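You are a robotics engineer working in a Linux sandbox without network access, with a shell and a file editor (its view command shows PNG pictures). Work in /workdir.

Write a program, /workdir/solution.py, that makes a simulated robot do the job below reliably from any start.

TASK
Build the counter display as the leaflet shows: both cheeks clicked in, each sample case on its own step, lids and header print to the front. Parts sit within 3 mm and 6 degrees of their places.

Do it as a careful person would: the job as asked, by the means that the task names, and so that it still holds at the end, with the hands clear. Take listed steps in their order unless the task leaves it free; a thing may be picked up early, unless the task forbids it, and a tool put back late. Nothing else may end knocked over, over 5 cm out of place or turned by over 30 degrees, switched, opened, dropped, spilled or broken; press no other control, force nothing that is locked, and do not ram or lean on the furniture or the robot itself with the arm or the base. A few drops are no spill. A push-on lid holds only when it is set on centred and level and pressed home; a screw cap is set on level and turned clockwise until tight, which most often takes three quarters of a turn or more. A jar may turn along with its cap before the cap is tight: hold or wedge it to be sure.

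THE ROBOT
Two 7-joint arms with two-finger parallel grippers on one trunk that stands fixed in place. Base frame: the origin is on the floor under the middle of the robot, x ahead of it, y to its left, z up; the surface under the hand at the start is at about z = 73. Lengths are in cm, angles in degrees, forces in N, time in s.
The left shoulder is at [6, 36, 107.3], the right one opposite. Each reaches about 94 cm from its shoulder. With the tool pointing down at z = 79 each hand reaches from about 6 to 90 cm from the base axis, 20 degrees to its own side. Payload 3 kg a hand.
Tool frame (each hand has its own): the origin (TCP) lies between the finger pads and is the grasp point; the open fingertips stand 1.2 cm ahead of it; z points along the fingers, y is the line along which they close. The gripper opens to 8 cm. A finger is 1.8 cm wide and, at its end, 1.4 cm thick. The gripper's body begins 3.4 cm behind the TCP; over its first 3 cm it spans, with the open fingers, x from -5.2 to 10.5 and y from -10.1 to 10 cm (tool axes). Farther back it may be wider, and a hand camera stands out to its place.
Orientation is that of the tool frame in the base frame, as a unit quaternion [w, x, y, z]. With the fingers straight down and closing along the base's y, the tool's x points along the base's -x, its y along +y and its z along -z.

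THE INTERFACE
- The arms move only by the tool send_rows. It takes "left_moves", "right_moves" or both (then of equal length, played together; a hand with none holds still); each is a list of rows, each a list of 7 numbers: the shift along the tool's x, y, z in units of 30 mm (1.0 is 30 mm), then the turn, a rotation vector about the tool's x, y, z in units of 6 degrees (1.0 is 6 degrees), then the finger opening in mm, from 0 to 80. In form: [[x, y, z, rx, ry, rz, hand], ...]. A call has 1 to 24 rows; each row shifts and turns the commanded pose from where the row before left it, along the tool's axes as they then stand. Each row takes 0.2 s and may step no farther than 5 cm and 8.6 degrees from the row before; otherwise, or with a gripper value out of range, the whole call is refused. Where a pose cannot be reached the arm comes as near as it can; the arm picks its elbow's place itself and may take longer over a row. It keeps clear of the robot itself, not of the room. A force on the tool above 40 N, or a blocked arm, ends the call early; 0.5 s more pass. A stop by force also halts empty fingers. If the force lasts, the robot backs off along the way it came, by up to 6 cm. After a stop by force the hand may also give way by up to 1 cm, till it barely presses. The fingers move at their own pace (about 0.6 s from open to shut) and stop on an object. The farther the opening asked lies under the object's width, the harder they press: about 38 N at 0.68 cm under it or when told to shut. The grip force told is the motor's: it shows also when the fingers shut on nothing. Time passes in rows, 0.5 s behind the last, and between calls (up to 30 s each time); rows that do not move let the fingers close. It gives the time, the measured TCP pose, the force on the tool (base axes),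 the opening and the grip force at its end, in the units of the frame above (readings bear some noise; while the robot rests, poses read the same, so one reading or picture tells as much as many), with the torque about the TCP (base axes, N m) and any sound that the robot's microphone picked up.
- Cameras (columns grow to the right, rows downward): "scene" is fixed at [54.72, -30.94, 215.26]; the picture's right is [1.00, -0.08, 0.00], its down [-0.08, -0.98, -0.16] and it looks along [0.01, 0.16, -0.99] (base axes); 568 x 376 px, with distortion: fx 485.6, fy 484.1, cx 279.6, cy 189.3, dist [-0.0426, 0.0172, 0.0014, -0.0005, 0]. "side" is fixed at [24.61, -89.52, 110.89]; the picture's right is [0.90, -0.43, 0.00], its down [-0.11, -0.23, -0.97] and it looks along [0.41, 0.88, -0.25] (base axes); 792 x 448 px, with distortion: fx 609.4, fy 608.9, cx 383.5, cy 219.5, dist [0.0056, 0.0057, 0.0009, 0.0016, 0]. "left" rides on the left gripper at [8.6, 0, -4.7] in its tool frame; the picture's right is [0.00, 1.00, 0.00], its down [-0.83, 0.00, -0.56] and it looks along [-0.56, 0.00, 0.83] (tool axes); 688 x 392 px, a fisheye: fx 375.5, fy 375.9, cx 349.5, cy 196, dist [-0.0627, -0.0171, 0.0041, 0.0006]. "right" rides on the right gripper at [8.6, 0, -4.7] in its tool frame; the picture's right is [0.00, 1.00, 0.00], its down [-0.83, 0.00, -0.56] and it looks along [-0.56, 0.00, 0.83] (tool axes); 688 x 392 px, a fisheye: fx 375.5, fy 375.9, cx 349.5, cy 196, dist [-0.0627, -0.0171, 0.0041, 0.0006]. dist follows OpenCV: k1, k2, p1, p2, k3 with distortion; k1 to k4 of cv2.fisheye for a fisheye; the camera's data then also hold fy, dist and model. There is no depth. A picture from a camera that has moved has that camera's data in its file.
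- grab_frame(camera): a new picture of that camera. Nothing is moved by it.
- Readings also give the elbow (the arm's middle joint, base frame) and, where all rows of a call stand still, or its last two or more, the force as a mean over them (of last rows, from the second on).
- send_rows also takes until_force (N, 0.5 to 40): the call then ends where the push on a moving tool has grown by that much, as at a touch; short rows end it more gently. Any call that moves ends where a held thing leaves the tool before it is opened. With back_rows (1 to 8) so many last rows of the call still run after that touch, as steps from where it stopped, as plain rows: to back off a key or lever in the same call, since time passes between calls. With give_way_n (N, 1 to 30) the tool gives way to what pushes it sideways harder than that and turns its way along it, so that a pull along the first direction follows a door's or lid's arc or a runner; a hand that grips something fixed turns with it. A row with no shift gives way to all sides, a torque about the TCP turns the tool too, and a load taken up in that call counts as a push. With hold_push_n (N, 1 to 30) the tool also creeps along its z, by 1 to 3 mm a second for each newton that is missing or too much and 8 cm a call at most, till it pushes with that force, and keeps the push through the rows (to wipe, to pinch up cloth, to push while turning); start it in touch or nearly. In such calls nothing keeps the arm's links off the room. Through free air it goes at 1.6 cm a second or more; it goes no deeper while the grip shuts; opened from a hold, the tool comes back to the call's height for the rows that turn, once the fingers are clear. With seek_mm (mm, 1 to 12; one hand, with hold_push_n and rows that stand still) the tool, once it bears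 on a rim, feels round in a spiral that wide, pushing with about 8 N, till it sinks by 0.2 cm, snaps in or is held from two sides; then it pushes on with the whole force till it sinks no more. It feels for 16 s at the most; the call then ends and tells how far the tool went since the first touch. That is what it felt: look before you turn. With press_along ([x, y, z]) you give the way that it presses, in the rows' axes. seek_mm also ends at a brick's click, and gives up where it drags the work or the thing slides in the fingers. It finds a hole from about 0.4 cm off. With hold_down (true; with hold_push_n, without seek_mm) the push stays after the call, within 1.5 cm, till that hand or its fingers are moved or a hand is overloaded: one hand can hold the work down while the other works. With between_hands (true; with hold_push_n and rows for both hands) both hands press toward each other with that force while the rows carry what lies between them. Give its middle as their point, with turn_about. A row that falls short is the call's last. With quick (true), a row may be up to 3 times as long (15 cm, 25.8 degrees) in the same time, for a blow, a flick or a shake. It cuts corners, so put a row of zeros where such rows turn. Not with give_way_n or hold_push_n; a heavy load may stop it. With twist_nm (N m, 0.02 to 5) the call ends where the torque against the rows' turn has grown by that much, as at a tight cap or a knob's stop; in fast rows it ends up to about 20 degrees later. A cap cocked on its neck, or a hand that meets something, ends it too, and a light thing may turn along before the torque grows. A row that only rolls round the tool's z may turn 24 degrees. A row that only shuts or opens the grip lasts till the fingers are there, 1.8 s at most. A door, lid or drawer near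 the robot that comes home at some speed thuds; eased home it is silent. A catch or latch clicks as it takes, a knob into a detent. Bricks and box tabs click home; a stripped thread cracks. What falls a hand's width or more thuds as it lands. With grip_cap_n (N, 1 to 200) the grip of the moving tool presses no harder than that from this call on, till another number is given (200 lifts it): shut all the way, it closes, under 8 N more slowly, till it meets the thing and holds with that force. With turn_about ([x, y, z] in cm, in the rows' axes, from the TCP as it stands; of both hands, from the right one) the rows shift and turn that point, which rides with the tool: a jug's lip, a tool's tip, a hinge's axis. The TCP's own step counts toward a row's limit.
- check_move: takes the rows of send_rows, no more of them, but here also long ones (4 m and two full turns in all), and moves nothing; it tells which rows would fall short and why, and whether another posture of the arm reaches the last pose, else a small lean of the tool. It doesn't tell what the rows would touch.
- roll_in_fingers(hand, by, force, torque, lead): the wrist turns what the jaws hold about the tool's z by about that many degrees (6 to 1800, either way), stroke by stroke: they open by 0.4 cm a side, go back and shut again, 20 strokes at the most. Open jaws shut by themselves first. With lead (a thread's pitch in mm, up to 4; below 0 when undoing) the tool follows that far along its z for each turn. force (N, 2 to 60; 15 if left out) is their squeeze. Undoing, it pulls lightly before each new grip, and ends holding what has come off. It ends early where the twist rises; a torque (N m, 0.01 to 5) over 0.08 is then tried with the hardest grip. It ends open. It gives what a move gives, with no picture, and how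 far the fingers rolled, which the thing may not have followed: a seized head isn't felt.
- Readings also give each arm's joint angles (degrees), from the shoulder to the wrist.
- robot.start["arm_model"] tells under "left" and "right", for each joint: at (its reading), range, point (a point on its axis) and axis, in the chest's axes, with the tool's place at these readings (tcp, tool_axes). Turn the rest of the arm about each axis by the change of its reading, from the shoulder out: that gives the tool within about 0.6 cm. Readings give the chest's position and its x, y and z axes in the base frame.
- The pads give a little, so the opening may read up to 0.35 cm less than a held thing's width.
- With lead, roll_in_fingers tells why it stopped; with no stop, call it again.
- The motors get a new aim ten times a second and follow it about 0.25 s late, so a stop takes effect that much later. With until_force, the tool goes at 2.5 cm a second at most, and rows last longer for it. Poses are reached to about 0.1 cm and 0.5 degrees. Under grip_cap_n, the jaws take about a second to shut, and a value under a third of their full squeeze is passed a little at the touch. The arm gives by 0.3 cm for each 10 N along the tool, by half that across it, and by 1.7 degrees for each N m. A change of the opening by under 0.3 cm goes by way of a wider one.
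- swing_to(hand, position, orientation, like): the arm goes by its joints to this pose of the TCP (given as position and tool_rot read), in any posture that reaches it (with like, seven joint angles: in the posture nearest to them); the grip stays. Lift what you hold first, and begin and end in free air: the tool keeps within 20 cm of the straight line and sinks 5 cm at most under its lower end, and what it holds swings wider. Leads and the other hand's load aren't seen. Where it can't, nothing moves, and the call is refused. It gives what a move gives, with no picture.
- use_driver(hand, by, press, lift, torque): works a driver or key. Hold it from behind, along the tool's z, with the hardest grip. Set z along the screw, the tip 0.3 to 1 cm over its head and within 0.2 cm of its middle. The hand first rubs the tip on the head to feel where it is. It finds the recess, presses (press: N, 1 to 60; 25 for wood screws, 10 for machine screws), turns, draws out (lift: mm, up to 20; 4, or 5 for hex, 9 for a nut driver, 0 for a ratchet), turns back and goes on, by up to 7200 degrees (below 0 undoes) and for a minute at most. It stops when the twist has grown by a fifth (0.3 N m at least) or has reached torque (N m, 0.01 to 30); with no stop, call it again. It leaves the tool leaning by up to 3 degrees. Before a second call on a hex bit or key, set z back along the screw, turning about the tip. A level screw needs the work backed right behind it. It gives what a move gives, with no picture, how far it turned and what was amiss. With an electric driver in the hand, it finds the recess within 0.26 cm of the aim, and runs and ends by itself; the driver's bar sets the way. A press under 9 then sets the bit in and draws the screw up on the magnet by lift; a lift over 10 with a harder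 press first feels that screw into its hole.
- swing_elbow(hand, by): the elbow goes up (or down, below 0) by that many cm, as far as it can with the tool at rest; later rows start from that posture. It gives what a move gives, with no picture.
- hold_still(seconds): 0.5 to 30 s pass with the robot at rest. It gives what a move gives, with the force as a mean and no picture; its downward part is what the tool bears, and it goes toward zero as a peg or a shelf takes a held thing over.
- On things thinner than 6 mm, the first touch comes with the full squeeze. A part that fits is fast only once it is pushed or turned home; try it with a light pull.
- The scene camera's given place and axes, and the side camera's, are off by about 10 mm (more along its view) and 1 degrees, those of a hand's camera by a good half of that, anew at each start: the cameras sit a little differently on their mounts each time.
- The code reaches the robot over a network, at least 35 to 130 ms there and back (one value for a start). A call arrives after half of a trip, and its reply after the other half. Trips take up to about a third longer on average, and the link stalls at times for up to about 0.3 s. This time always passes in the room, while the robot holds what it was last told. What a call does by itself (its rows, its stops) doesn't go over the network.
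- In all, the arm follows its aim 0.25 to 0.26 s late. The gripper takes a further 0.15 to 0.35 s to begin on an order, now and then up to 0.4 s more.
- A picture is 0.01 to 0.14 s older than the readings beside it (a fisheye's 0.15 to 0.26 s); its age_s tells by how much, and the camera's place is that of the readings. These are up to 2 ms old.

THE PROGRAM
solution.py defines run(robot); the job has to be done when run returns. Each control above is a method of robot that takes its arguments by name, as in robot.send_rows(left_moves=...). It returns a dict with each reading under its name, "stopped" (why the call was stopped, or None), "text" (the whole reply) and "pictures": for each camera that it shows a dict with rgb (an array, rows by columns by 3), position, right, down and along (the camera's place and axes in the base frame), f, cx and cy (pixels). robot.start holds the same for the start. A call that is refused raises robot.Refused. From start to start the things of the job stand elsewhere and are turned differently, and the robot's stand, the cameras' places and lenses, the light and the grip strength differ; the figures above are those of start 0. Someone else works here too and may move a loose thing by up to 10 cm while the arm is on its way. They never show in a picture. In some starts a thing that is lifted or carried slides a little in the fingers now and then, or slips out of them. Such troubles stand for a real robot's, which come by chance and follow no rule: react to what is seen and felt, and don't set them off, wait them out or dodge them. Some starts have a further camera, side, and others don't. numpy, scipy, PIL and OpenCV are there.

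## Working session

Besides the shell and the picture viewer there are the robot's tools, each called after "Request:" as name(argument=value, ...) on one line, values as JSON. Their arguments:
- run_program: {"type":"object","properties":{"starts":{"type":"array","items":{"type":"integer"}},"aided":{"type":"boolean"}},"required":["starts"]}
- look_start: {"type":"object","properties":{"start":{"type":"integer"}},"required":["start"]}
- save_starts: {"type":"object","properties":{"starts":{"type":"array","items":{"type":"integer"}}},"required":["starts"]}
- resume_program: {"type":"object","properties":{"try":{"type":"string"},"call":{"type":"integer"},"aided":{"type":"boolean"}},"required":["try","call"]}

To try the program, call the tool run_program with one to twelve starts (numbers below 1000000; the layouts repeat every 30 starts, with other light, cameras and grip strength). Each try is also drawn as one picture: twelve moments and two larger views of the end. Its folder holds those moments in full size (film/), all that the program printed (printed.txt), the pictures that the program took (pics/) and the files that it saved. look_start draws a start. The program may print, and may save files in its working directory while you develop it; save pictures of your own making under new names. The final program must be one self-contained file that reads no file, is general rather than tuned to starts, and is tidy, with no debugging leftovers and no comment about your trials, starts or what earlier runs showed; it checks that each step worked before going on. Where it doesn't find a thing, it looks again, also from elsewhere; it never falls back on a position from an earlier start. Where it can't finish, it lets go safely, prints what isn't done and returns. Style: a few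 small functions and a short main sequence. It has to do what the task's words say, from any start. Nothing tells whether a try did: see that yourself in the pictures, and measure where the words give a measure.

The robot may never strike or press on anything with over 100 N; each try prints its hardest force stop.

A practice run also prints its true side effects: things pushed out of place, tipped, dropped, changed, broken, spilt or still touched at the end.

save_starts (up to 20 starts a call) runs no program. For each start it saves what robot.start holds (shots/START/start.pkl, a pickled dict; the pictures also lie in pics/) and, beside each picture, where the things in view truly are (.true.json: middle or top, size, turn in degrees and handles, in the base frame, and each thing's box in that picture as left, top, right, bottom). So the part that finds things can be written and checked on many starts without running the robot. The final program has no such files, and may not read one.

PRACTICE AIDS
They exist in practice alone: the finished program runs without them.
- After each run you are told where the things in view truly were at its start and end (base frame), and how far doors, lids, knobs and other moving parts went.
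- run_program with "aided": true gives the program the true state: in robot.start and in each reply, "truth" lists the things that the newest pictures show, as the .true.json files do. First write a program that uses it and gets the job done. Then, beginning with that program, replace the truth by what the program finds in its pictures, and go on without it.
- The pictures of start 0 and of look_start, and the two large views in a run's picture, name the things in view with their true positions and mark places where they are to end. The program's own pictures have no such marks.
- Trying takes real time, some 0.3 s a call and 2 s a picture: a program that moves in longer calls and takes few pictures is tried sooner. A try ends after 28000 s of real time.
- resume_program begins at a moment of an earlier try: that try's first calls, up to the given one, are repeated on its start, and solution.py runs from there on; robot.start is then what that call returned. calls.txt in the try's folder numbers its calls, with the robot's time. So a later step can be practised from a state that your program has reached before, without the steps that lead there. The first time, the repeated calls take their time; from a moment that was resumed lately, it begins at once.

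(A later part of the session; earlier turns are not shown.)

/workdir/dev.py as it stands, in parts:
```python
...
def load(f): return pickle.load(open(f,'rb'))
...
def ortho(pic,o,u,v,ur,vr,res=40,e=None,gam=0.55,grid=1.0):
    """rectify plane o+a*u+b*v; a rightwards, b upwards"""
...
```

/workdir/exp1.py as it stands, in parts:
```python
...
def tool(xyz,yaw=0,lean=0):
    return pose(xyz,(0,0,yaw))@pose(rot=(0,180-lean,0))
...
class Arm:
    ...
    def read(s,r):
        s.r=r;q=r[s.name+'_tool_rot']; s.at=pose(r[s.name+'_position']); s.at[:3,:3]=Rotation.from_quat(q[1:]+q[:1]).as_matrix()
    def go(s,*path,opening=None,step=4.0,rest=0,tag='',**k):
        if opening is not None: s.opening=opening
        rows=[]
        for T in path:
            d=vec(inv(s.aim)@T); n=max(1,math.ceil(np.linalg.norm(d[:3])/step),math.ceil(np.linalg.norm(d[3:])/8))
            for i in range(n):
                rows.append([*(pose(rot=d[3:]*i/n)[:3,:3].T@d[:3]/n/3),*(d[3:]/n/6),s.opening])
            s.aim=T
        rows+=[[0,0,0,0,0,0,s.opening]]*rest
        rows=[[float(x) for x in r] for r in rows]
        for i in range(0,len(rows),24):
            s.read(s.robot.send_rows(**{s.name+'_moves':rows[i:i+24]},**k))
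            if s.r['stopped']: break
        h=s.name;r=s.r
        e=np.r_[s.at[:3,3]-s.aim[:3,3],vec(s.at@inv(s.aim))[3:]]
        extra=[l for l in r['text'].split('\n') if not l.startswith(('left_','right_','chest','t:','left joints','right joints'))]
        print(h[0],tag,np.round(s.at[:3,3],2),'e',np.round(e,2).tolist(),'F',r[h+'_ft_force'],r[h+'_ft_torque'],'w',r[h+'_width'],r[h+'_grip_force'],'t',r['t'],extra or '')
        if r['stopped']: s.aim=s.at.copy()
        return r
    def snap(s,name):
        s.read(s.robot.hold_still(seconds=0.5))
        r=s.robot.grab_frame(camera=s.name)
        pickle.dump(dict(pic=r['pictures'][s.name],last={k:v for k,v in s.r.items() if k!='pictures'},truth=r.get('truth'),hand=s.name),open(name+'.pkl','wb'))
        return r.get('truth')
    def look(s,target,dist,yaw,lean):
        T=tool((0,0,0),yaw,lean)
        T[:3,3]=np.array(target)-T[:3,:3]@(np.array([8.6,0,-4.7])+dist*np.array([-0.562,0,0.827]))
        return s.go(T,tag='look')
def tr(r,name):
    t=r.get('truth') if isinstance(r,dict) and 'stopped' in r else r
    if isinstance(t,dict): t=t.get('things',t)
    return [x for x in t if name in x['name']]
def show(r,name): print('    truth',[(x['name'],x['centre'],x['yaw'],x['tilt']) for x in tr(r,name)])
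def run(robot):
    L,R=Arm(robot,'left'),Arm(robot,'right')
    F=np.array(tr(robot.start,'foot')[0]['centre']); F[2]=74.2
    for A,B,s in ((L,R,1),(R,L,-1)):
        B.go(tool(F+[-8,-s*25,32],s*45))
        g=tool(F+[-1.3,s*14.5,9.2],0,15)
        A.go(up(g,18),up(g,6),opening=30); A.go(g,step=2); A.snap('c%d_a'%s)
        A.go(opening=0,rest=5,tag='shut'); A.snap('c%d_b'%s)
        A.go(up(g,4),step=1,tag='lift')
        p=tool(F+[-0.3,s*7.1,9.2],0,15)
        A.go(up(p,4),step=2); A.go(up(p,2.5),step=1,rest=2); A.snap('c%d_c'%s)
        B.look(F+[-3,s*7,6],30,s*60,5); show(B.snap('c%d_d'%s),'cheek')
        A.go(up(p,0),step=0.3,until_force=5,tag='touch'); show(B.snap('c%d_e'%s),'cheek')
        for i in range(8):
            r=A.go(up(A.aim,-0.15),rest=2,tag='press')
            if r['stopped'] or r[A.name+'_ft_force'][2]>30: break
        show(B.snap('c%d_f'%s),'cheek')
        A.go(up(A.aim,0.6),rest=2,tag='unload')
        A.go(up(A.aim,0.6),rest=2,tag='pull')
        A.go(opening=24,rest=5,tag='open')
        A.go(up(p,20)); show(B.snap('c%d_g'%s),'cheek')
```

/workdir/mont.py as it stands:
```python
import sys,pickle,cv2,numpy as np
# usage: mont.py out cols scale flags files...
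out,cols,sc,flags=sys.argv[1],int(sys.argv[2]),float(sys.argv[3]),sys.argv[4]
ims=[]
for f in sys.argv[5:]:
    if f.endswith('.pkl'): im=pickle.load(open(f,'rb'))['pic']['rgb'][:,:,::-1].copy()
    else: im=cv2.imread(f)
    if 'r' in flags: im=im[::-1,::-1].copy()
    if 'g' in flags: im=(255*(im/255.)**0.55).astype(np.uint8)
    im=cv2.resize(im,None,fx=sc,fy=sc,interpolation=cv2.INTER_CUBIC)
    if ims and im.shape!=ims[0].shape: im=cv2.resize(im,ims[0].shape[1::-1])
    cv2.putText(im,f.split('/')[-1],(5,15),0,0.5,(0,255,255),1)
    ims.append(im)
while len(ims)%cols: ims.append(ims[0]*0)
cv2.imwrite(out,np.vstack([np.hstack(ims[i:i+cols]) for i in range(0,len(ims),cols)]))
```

```bash
cd /workdir; R=$(ls -d runs/* | tail -1); echo $R; head -30 $R/printed.txt
```

```text
runs/005_start4
r  [ 49.79 -24.53 106.23] e [-0.01, -0.03, 0.03, 0.09, -0.21, 0.03] F [-0.4, -0.2, -0.3] [-0.02, 0.0, -0.02] w 8.03 0.0 t 1.9 
l  [56.54 15.01 89.43] e [0.04, 0.01, 0.03, 0.08, 0.07, 0.24] F [0.1, 1.0, -0.3] [0.0, 0.02, 0.02] w 2.98 0.1 t 4.2 
l  [56.49 14.98 83.35] e [-0.01, -0.02, -0.05, 0.1, 0.18, 0.13] F [0.3, 0.4, -0.7] [0.04, -0.03, 0.01] w 2.98 0.0 t 5.5 
l shut [56.51 15.   83.38] e [0.01, 0.0, -0.02, 0.08, 0.07, 0.24] F [-0.6, 0.4, 0.0] [0.06, -0.22, 0.1] w 0.77 40.6 t 8.7 
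l lift [56.52 15.   87.32] e [0.02, 0.0, -0.08, 0.08, 0.18, 0.24] F [0.0, -0.7, -2.2] [0.02, 0.05, 0.02] w 0.77 41.3 t 11.4 
l  [57.42  7.55 87.36] e [-0.08, -0.05, -0.04, 0.14, -0.06, -0.21] F [0.2, -0.3, -1.6] [-0.02, 0.05, 0.03] w 0.77 41.3 t 12.8 
l  [57.43  7.61 85.89] e [-0.07, 0.01, -0.01, 0.03, -0.06, -0.23] F [-0.1, -0.6, -2.0] [-0.01, 0.07, -0.01] w 0.77 40.8 t 14.1 
r look [49.75 -1.8  99.63] e [-0.06, -0.66, 0.12, -0.33, 0.19, -0.35] F [0.8, -0.5, -0.7] [0.01, -0.01, 0.02] w 8.03 0.0 t 17.3 ['right hand out of reach, approached as far as the arm can: row 7 (row 7: the arm would meet the other arm; short by 0.7 cm and 0.0 degrees)']
    truth [('left cheek', [57.7, 7.4, 84.5], -90.0, 0), ('right cheek', [56.8, -13.8, 82.0], -90.0, 0)]
l touch [57.51  7.57 84.11] e [0.01, -0.03, 0.71, 0.03, -0.06, -0.23] F [-0.4, -0.1, -0.6] [-0.06, 0.05, -0.02] w 0.77 41.3 t 20.9 ["stopped in row 8 (left hand): the force on the tool changed by as much as was asked; the commanded pose now lies on the row's line, as far along as the tool got"]
    truth [('left cheek', [57.8, 7.3, 82.7], -90.0, 0), ('right cheek', [56.8, -13.8, 82.0], -90.0, 0)]
l press [57.51  7.58 84.11] e [0.0, 0.01, 0.15, -0.0, -0.0, 0.0] F [0.1, -0.9, -0.4] [-0.02, 0.03, 0.0] w 0.77 40.7 t 23.5 
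l press [57.51  7.57 84.1 ] e [0.0, 0.0, 0.29, -0.0, -0.0, 0.0] F [-0.2, -0.6, 3.2] [-0.01, 0.0, 0.02] w 0.77 41.1 t 24.6 
l press [57.52  7.6  84.09] e [0.01, 0.03, 0.43, -0.24, 0.0, 0.08] F [-1.2, -1.5, 5.5] [-0.06, 0.09, 0.03] w 0.77 41.2 t 25.8 
l press [57.51  7.51 83.97] e [0.0, -0.06, 0.46, -0.0, -0.0, 0.0] F [-1.5, 0.0, 8.1] [0.07, 0.24, 0.02] w 0.77 40.9 t 27.0 ['heard: snap']
l press [57.51  7.51 83.97] e [0.0, -0.06, 0.61, -0.0, -0.0, 0.0] F [-0.2, 0.4, 8.9] [0.05, 0.04, 0.14] w 0.77 41.1 t 28.2 
l press [57.51  7.51 83.97] e [0.0, -0.06, 0.76, -0.0, -0.0, 0.0] F [-4.0, 1.8, 13.1] [0.08, 0.21, -0.02] w 0.77 40.9 t 29.4 
l press [57.51  7.51 83.97] e [0.0, -0.06, 0.91, -0.0, -0.0, 0.0] F [-2.3, 1.0, 13.7] [0.08, 0.34, -0.05] w 0.77 41.2 t 30.5 
l press [57.52  7.51 83.97] e [0.01, -0.06, 1.06, -0.11, -0.11, -0.02] F [-2.3, 1.5, 14.7] [0.1, 0.1, 0.12] w 0.77 40.9 t 31.7 
    truth [('left cheek', [57.8, 7.3, 82.6], -90.0, 0), ('right cheek', [56.8, -13.8, 82.0], -90.0, 0)]
l unload [57.52  7.51 83.97] e [0.01, -0.06, 0.46, -0.0, -0.11, 0.0] F [0.7, -0.8, 3.9] [0.04, -0.06, 0.1] w 0.77 40.7 t 34.0 
l pull [57.51  7.69 84.13] e [0.0, 0.12, 0.02, 0.36, -0.0, -0.07] F [-0.2, 0.8, -8.1] [0.18, 0.08, -0.07] w 0.77 41.3 t 35.2 
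l open [57.57  7.72 84.12] e [0.06, 0.15, 0.01, 0.13, -0.0, -0.1] F [-0.9, -0.2, 0.8] [-0.04, 0.02, 0.01] w 2.38 0.0 t 38.0 
l  [57.62  7.85 99.42] e [0.12, 0.25, -3.98, 0.36, 0.18, 0.74] F [0.1, 0.7, -0.6] [-0.03, 0.02, -0.01] w 2.38 0.1 t 40.4 ['stops so far: 1, the hardest at 40 N', 'stopped in row 5 (left hand): the force on the tool passed its limit at 40 N (the readings are from after the stop) (hand on the other arm); the commanded pose is now the measured one']
    truth [('left cheek', [57.9, 7.5, 82.6], -90.0, 0), ('right cheek', [56.8, -13.8, 82.0], -90.0, 0)]
l  [ 49.76  25.52 106.19] e [-0.04, 0.02, -0.01, -0.13, -0.32, -0.39] F [-0.8, 0.2, 0.4] [-0.04, -0.01, -0.02] w 2.38 0.1 t 43.5 ['stops so far: 1, the hardest at 40 N']
r  [ 56.28 -14.6   89.42] e [-0.22, -0.6, 0.02, -0.36, 0.05, 0.07] F [-0.6, 0.7, 0.1] [-0.02, -0.01, 0.03] w 3.02 0.0 t 46.5 ['stops so far: 1, the hardest at 40 N']
r  [ 56.27 -14.67  83.47] e [-0.23, -0.67, 0.07, -0.23, 0.05, -0.03] F [0.3, -0.2, 0.3] [-0.02, -0.02, 0.0] w 3.02 0.1 t 47.7 ['stops so far: 1, the hardest at 40 N']
r shut [ 56.27 -14.36  83.51] e [-0.23, -0.36, 0.11, 0.81, -0.06, -0.01] F [0.1, 6.1, 0.0] [0.49, -0.01, -0.16] w 0.77 40.8 t 50.6 ['stops so far: 1, the hardest at 40 N']
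r lift [ 56.32 -14.72  87.49] e [-0.18, -0.72, 0.09, -0.23, -0.06, -0.03] F [0.3, -0.5, -1.6] [0.0, 0.07, -0.02] w 0.8 41.4 t 53.3 ['stops so far: 1, the hardest at 40 N']
```

```bash
cd /workdir; R=runs/005_start4; python3 mont.py v/a.png 3 0.95 rg $R/{c1_b,c1_c,c1_d,c1_g,c-1_d}.pkl $R/film/$(ls $R/film | sed -n 6p)
```

```text
(no output)
```

View /workdir/v/a.png

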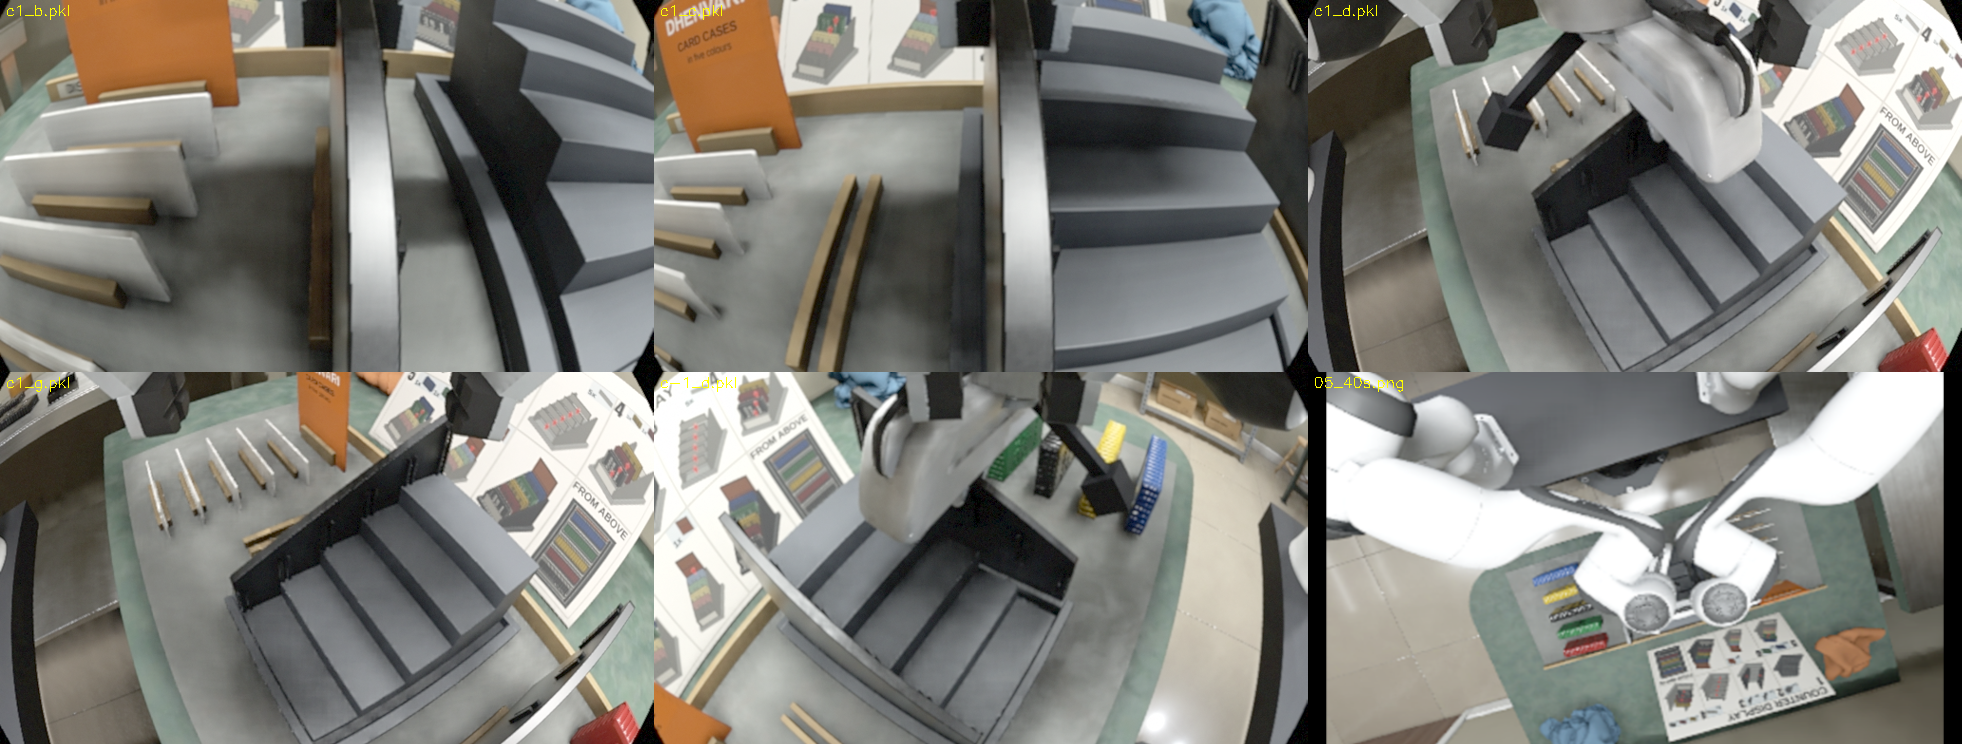

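```bash
cd /workdir; python3 - <<'EOF'
s=open('exp1.py').read()
s=s[:s.index('def run(robot)')].replace("if r['stopped']: s.aim","if r['stopped'] or 'out of reach' in r['text']: s.aim").replace("        print(h[0],tag","        if extra: print(h[0],tag")
s+='''
def run(robot):
    L,R=Arm(robot,'left'),Arm(robot,'right')
    T=tr(robot.start,'')
    F=np.array(tr(robot.start,'left cheek')[0]['centre'])+[1,-14.3,0]; F[2]=74.2
    for A,s in ((L,1),(R,-1)): A.go(tool((48,s*22,114),0,-8))
    for A,s in ((L,1),(R,-1)): A.snap(A.name+'_over')
    for A,B,s in ((L,R,1),(R,L,-1)):
        B.go(tool((45,-s*42,110)))
        for i,(t,d,yaw,lean) in enumerate([((-3,0,4),30,s*30,10),((-3,0,4),27,0,-15),((0,0,4),30,-s*50,28),((-2,0,4),27,-s*90,0),((-4,s*6,4),28,-s*90,-20)]):
            A.look(F+t,d,yaw,lean); A.snap(A.name+'_cal%d'%i)
        if s==1:
            A.look(F+(-3,27,4),28,-30,0); A.snap('lips0')
            A.go(tool(F+(-5.3,30,20),-90)); A.snap('lips1')
        else:
            A.look(F+(-3,-28,6),28,20,-15); A.snap('cases0')
            for c in sorted(tr(robot.start,'case'),key=lambda c:c['centre'][0]):
                yaw=(c['yaw']+180)%180-90
                A.look(np.array(c['centre'])+[-1.25,0,1.5],18,yaw,0); A.snap('face_'+c['name'].split()[0])
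            A.go(tool(F+(-2.3,-30,17),90)); A.snap('cases1')
'''
open('exp2.py','w').write(s); open('solution.py','w').write(s)
EOF
```

```text
(no output)
```

Request:
run_program(starts=[7,22,23,16,15,2], aided=true)

```text
start 7: the program ran to its end; ended at 70 s after 65 calls; force stops 0; side effects: none; picture: runs/006_start7/film.png
truly, at the start (base frame, cm): display lip middle [58.3, 18.0, 76.1], turned -90.0 degrees; display lip middle [62.9, 18.0, 76.1], turned -90.0 degrees; display lip middle [67.5, 18.0, 76.1], turned -90.0 degrees; display lip middle [72.1, 18.0, 76.1], turned -90.0 degrees; display lip middle [76.7, 18.0, 76.1], turned -90.0 degrees; black sample case middle [70.5, -37.5, 78.2], turned -88.0 degrees; red sample case middle [82.7, -37.8, 78.2], turned -92.0 degrees; yellow sample case middle [65.3, -38.8, 78.2], turned 95.0 degrees; green sample case middle [76.6, -37.4, 78.2], turned -92.0 degrees; blue sample case middle [57.7, -36.3, 78.2], turned -76.0 degrees; header card middle [82.1, 18.0, 81.8], turned -90.0 degrees; left cheek middle [71.8, 4.8, 82.0], turned -90.0 degrees; right cheek middle [71.8, -23.8, 82.0], turned -90.0 degrees; stepped display foot middle [72.8, -9.5, 79.1], turned -90.0 degrees; display kit board middle [70.8, -9.5, 74.8], turned -90.0 degrees
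truly, at the end (base frame, cm): display lip middle [58.3, 18.0, 76.1], turned -90.0 degrees; display lip middle [62.9, 18.0, 76.1], turned -90.0 degrees; display lip middle [67.5, 18.0, 76.1], turned -90.0 degrees; display lip middle [72.1, 18.0, 76.1], turned -90.0 degrees; display lip middle [76.7, 18.0, 76.1], turned -90.0 degrees; black sample case middle [70.5, -37.5, 78.2], turned -88.0 degrees; red sample case middle [82.7, -37.8, 78.2], turned -92.0 degrees; yellow sample case middle [65.3, -38.8, 78.2], turned 95.0 degrees; green sample case middle [76.6, -37.4, 78.2], turned -92.0 degrees; blue sample case middle [57.7, -36.3, 78.2], turned -76.0 degrees; header card middle [82.1, 18.0, 81.8], turned -90.0 degrees; left cheek middle [71.8, 4.8, 82.0], turned -90.0 degrees; right cheek middle [71.8, -23.8, 82.0], turned -90.0 degrees; reject base with a missing corner middle [42.0, 61.0, 86.1], turned 98.0 degrees; stepped display foot middle [72.8, -9.5, 79.1], turned -90.0 degrees; display kit board middle [70.8, -9.5, 74.8], turned -90.0 degrees
l look [ 66.8  -10.26  97.01] e [-1.21, -0.76, 0.08, 0.88, -3.51, 4.05] F [-0.8, -0.1, -0.5] [-0.01, 0.03, -0.01] w 8.0 0.1 t 13.2 ['left hand out of reach, approached as far as the arm can: row 5 (row 5: the arm is stretched; short by 1.4 cm and 5.0 degrees)']

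start 22: the program ran to its end; ended at 71 s after 65 calls; force stops 0; side effects: none; picture: runs/006_start22/film.png
truly, at the start (base frame, cm): display lip middle [48.3, 33.0, 76.1], turned -90.0 degrees; display lip middle [52.9, 33.0, 76.1], turned -90.0 degrees; display lip middle [57.5, 33.0, 76.1], turned -90.0 degrees; display lip middle [62.1, 33.0, 76.1], turned -90.0 degrees; display lip middle [66.7, 33.0, 76.1], turned -90.0 degrees; black sample case middle [60.5, -22.5, 78.2], turned -88.0 degrees; red sample case middle [72.4, -20.9, 78.2], turned 79.0 degrees; yellow sample case middle [54.4, -22.2, 78.2], turned -88.0 degrees; green sample case middle [65.1, -26.3, 78.2], turned 92.0 degrees; blue sample case middle [48.3, -22.9, 78.2], turned -88.0 degrees; header card middle [72.1, 33.0, 81.8], turned -90.0 degrees; left cheek middle [61.8, 19.8, 82.0], turned -90.0 degrees; right cheek middle [61.8, -8.8, 82.0], turned -90.0 degrees; stepped display foot middle [62.8, 5.5, 79.1], turned -90.0 degrees; display kit board middle [60.8, 5.5, 74.8], turned -90.0 degrees
truly, at the end (base frame, cm): display lip middle [48.3, 33.0, 76.1], turned -90.0 degrees; display lip middle [52.9, 33.0, 76.1], turned -90.0 degrees; display lip middle [57.5, 33.0, 76.1], turned -90.0 degrees; display lip middle [62.1, 33.0, 76.1], turned -90.0 degrees; display lip middle [66.7, 33.0, 76.1], turned -90.0 degrees; black sample case middle [60.5, -22.5, 78.2], turned -88.0 degrees; red sample case middle [72.4, -20.9, 78.2], turned 79.0 degrees; yellow sample case middle [54.4, -22.2, 78.2], turned -88.0 degrees; green sample case middle [65.1, -26.3, 78.2], turned 92.0 degrees; blue sample case middle [48.3, -22.9, 78.2], turned -88.0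 degrees; header card middle [72.1, 33.0, 81.8], turned -90.0 degrees; left cheek middle [61.8, 19.8, 82.0], turned -90.0 degrees; right cheek middle [61.8, -8.8, 82.0], turned -90.0 degrees; stepped display foot middle [62.8, 5.5, 79.1], turned -90.0 degrees; display kit board middle [60.8, 5.5, 74.8], turned -90.0 degrees

start 23: the program ran to its end; ended at 75 s after 65 calls; force stops 0; side effects: none; picture: runs/006_start23/film.png
truly, at the start (base frame, cm): display lip middle [58.3, 18.0, 76.1], turned -90.0 degrees; display lip middle [62.9, 18.0, 76.1], turned -90.0 degrees; display lip middle [67.5, 18.0, 76.1], turned -90.0 degrees; display lip middle [72.1, 18.0, 76.1], turned -90.0 degrees; display lip middle [76.7, 18.0, 76.1], turned -90.0 degrees; black sample case middle [70.2, -35.8, 78.2], turned 86.0 degrees; red sample case middle [82.7, -37.9, 78.2], turned -92.0 degrees; yellow sample case middle [63.8, -35.4, 78.2], turned 87.0 degrees; green sample case middle [76.6, -37.4, 78.2], turned -92.0 degrees; blue sample case middle [58.3, -37.9, 78.2], turned -88.0 degrees; header card middle [82.1, 18.0, 81.8], turned -90.0 degrees; left cheek middle [71.8, 4.8, 82.0], turned -90.0 degrees; right cheek middle [71.8, -23.8, 82.0], turned -90.0 degrees; stepped display foot middle [72.8, -9.5, 79.1], turned -90.0 degrees; display kit board middle [70.8, -9.5, 74.8], turned -90.0 degrees
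truly, at the end (base frame, cm): display lip middle [58.3, 18.0, 76.1], turned -90.0 degrees; display lip middle [62.9, 18.0, 76.1], turned -90.0 degrees; display lip middle [67.5, 18.0, 76.1], turned -90.0 degrees; display lip middle [72.1, 18.0, 76.1], turned -90.0 degrees; display lip middle [76.7, 18.0, 76.1], turned -90.0 degrees; black sample case middle [70.2, -35.8, 78.2], turned 86.0 degrees; red sample case middle [82.7, -37.9, 78.2], turned -92.0 degrees; yellow sample case middle [63.8, -35.4, 78.2], turned 87.0 degrees; green sample case middle [76.6, -37.4, 78.2], turned -92.0 degrees; blue sample case middle [58.3, -37.9, 78.2], turned -88.0 degrees; header card middle [82.1, 18.0, 81.8], turned -90.0 degrees; left cheek middle [71.8, 4.8, 82.0], turned -90.0 degrees; right cheek middle [71.8, -23.8, 82.0], turned -90.0 degrees; reject base with a missing corner middle [42.0, 61.0, 86.1], turned 98.0 degrees; stepped display foot middle [72.8, -9.5, 79.1], turned -90.0 degrees; display kit board middle [70.8, -9.5, 74.8], turned -90.0 degrees
l look [ 66.79 -10.31  96.77] e [-1.22, -0.81, -0.16, 0.88, -3.51, 4.05] F [-0.1, 0.3, 0.1] [-0.07, -0.03, 0.02] w 7.96 0.1 t 14.1 ['left hand out of reach, approached as far as the arm can: row 5 (row 5: the arm is stretched; short by 1.4 cm and 5.0 degrees)']

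start 16: the program ran to its end; ended at 67 s after 65 calls; force stops 0; side effects: none; picture: runs/006_start16/film.png
truly, at the start (base frame, cm): display lip middle [53.3, 18.0, 76.1], turned -90.0 degrees; display lip middle [57.9, 18.0, 76.1], turned -90.0 degrees; display lip middle [62.5, 18.0, 76.1], turned -90.0 degrees; display lip middle [67.1, 18.0, 76.1], turned -90.0 degrees; display lip middle [71.7, 18.0, 76.1], turned -90.0 degrees; black sample case middle [65.4, -39.2, 78.2], turned -109.0 degrees; red sample case middle [77.7, -37.8, 78.2], turned -92.0 degrees; yellow sample case middle [59.4, -37.2, 78.2], turned -88.0 degrees; green sample case middle [71.6, -37.4, 78.2], turned -92.0 degrees; blue sample case middle [53.3, -37.9, 78.2], turned -88.0 degrees; header card middle [77.1, 18.0, 81.8], turned -90.0 degrees; left cheek middle [66.8, 4.8, 82.0], turned -90.0 degrees; right cheek middle [66.8, -23.8, 82.0], turned -90.0 degrees; stepped display foot middle [67.8, -9.5, 79.1], turned -90.0 degrees; display kit board middle [65.8, -9.5, 74.8], turned -90.0 degrees
truly, at the end (base frame, cm): display lip middle [53.3, 18.0, 76.1], turned -90.0 degrees; display lip middle [57.9, 18.0, 76.1], turned -90.0 degrees; display lip middle [62.5, 18.0, 76.1], turned -90.0 degrees; display lip middle [67.1, 18.0, 76.1], turned -90.0 degrees; display lip middle [71.7, 18.0, 76.1], turned -90.0 degrees; black sample case middle [65.4, -39.2, 78.2], turned -109.0 degrees; red sample case middle [77.7, -37.8, 78.2], turned -92.0 degrees; yellow sample case middle [59.4, -37.2, 78.2], turned -88.0 degrees; green sample case middle [71.6, -37.4, 78.2], turned -92.0 degrees; blue sample case middle [53.3, -37.9, 78.2], turned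 -88.0 degrees; header card middle [77.1, 18.0, 81.8], turned -90.0 degrees; left cheek middle [66.8, 4.8, 82.0], turned -90.0 degrees; right cheek middle [66.8, -23.8, 82.0], turned -90.0 degrees; reject base with a missing corner middle [37.0, 61.0, 86.1], turned 98.0 degrees; stepped display foot middle [67.8, -9.5, 79.1], turned -90.0 degrees; display kit board middle [65.8, -9.5, 74.8], turned -90.0 degrees

start 15: the program ran to its end; ended at 69 s after 65 calls; force stops 0; side effects: none; picture: runs/006_start15/film.png
truly, at the start (base frame, cm): display lip middle [38.3, 23.0, 76.1], turned -90.0 degrees; display lip middle [42.9, 23.0, 76.1], turned -90.0 degrees; display lip middle [47.5, 23.0, 76.1], turned -90.0 degrees; display lip middle [52.1, 23.0, 76.1], turned -90.0 degrees; display lip middle [56.7, 23.0, 76.1], turned -90.0 degrees; black sample case middle [50.5, -32.5, 78.2], turned -88.0 degrees; red sample case middle [62.7, -32.8, 78.2], turned -92.0 degrees; yellow sample case middle [44.4, -32.2, 78.2], turned -88.0 degrees; green sample case middle [56.6, -32.4, 78.2], turned -92.0 degrees; blue sample case middle [38.3, -32.9, 78.2], turned -88.0 degrees; header card middle [62.1, 23.0, 81.8], turned -90.0 degrees; left cheek middle [51.8, 9.8, 82.0], turned -90.0 degrees; right cheek middle [51.8, -18.8, 82.0], turned -90.0 degrees; leaflet middle [81.3, 8.0, 86.3], turned -90.0 degrees; stepped display foot middle [52.8, -4.5, 79.1], turned -90.0 degrees; display kit board middle [50.8, -4.5, 74.8], turned -90.0 degrees
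truly, at the end (base frame, cm): display lip middle [38.3, 23.0, 76.1], turned -90.0 degrees; display lip middle [42.9, 23.0, 76.1], turned -90.0 degrees; display lip middle [47.5, 23.0, 76.1], turned -90.0 degrees; display lip middle [52.1, 23.0, 76.1], turned -90.0 degrees; display lip middle [56.7, 23.0, 76.1], turned -90.0 degrees; black sample case middle [50.5, -32.5, 78.2], turned -88.0 degrees; red sample case middle [62.7, -32.8, 78.2], turned -92.0 degrees; yellow sample case middle [44.4, -32.2, 78.2], turned -88.0 degrees; green sample case middle [56.6, -32.4, 78.2], turned -92.0 degrees; blue sample case middle [38.3, -32.9, 78.2], turned -88.0 degrees; header card middle [62.1, 23.0, 81.8], turned -90.0 degrees; left cheek middle [51.8, 9.8, 82.0], turned -90.0 degrees; right cheek middle [51.8, -18.8, 82.0], turned -90.0 degrees; stepped display foot middle [52.8, -4.5, 79.1], turned -90.0 degrees; display kit board middle [50.8, -4.5, 74.8], turned -90.0 degrees; reject base with a missing corner middle [22.0, 66.0, 86.1], turned 98.0 degrees

start 2: the program ran to its end; ended at 74 s after 65 calls; force stops 0; side effects: none; picture: runs/006_start2/film.png
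truly, at the start (base frame, cm): display lip middle [48.3, 33.0, 76.1], turned -90.0 degrees; display lip middle [52.9, 33.0, 76.1], turned -90.0 degrees; display lip middle [57.5, 33.0, 76.1], turned -90.0 degrees; display lip middle [62.1, 33.0, 76.1], turned -90.0 degrees; display lip middle [66.7, 33.0, 76.1], turned -90.0 degrees; black sample case middle [60.5, -22.5, 78.2], turned -88.0 degrees; red sample case middle [72.7, -22.8, 78.2], turned -92.0 degrees; yellow sample case middle [54.4, -22.2, 78.2], turned -88.0 degrees; green sample case middle [66.6, -22.4, 78.2], turned -92.0 degrees; blue sample case middle [46.9, -20.9, 78.2], turned -53.0 degrees; header card middle [72.1, 33.0, 81.8], turned -90.0 degrees; left cheek middle [61.8, 19.8, 82.0], turned -90.0 degrees; right cheek middle [61.8, -8.8, 82.0], turned -90.0 degrees; stepped display foot middle [62.8, 5.5, 79.1], turned -90.0 degrees; display kit board middle [60.8, 5.5, 74.8], turned -90.0 degrees; leaflet middle [92.3, -2.0, 86.3], turned -82.0 degrees
truly, at the end (base frame, cm): display lip middle [48.3, 33.0, 76.1], turned -90.0 degrees; display lip middle [52.9, 33.0, 76.1], turned -90.0 degrees; display lip middle [57.5, 33.0, 76.1], turned -90.0 degrees; display lip middle [62.1, 33.0, 76.1], turned -90.0 degrees; display lip middle [66.7, 33.0, 76.1], turned -90.0 degrees; black sample case middle [60.5, -22.5, 78.2], turned -88.0 degrees; red sample case middle [72.7, -22.8, 78.2], turned -92.0 degrees; yellow sample case middle [54.4, -22.2, 78.2], turned -88.0 degrees; green sample case middle [66.6, -22.4, 78.2], turned -92.0 degrees; blue sample case middle [46.9, -20.9, 78.2], turned -53.0 degrees; header card middle [72.1, 33.0, 81.8], turned -90.0 degrees; left cheek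 middle [61.8, 19.8, 82.0], turned -90.0 degrees; right cheek middle [61.8, -8.8, 82.0], turned -90.0 degrees; stepped display foot middle [62.8, 5.5, 79.1], turned -90.0 degrees; display kit board middle [60.8, 5.5, 74.8], turned -90.0 degrees; leaflet middle [92.3, -2.0, 86.3], turned -82.0 degrees
```

```bash
cd /workdir; ls -ld --time-style=full-iso runs/*; cut -c1-30,120-400 runs/00[6-9]*/printed.txt runs/01*/printed.txt
```

```text
drwxr-xr-x 4 agent agent 4096 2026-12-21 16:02:13.270944398 +0000 runs/003_start4
drwxr-xr-x 4 agent agent 4096 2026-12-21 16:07:39.498955641 +0000 runs/004_start4
drwxr-xr-x 4 agent agent 4096 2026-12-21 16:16:05.082973065 +0000 runs/005_start4
drwxr-xr-x 4 agent agent 4096 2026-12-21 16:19:59.050981129 +0000 runs/006_start15
drwxr-xr-x 4 agent agent 4096 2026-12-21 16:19:42.822980570 +0000 runs/006_start16
drwxr-xr-x 4 agent agent 4096 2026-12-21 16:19:47.229615378 +0000 runs/006_start2
drwxr-xr-x 4 agent agent 4096 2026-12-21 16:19:42.770980568 +0000 runs/006_start22
drwxr-xr-x 4 agent agent 4096 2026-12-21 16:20:05.982981368 +0000 runs/006_start23
drwxr-xr-x 4 agent agent 4096 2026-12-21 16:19:44.534980629 +0000 runs/006_start7
l look [ 66.79 -10.31  96.77]  0.1 t 14.1 ['left hand out of reach, approached as far as the arm can: row 5 (row 5: the arm is stretched; short by 1.4 cm and 5.0 degrees)']
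l look [ 66.8  -10.26  97.01]  0.1 t 13.2 ['left hand out of reach, approached as far as the arm can: row 5 (row 5: the arm is stretched; short by 1.4 cm and 5.0 degrees)']cut: 'runs/01*/printed.txt': No such file or directory
```

```bash
cd /workdir; python3 -c "
from dev import *
rows=[]
for s in (7,22,23,16,15,2):
    ims=[]
    for c in 'blue yellow black green red'.split():
        a=load(f'runs/006_start{s}/face_{c}.pkl'); t=a['truth']; t=t['things'] if isinstance(t,dict) else t
        t=[x for x in t if x['name'].startswith(c+' s')][0]
        yaw=np.radians((t['yaw']+180)%180-90); n=np.array([np.cos(yaw),np.sin(yaw),0]); u=np.array([np.sin(yaw),-np.cos(yaw),0])
        o=np.array(t['centre'])
        f=ortho(a['pic'],o-n*1.25,u,[0,0,1],(-7,7),(-4,4),res=26,grid=0,gam=0.6)
        top=ortho(a['pic'],o+[0,0,4],u,n,(-7,7),(-1.25,1.8),res=26,grid=0,gam=0.6)
        im=np.vstack([top,f]); cv2.putText(im,f'{s} {t[\"yaw\"]}',(3,280),0,0.5,(255,255,255),1); ims.append(im)
    rows.append(np.hstack(ims))
cv2.imwrite('v/a.png',np.vstack(rows))
"
```

```text
(no output)
```

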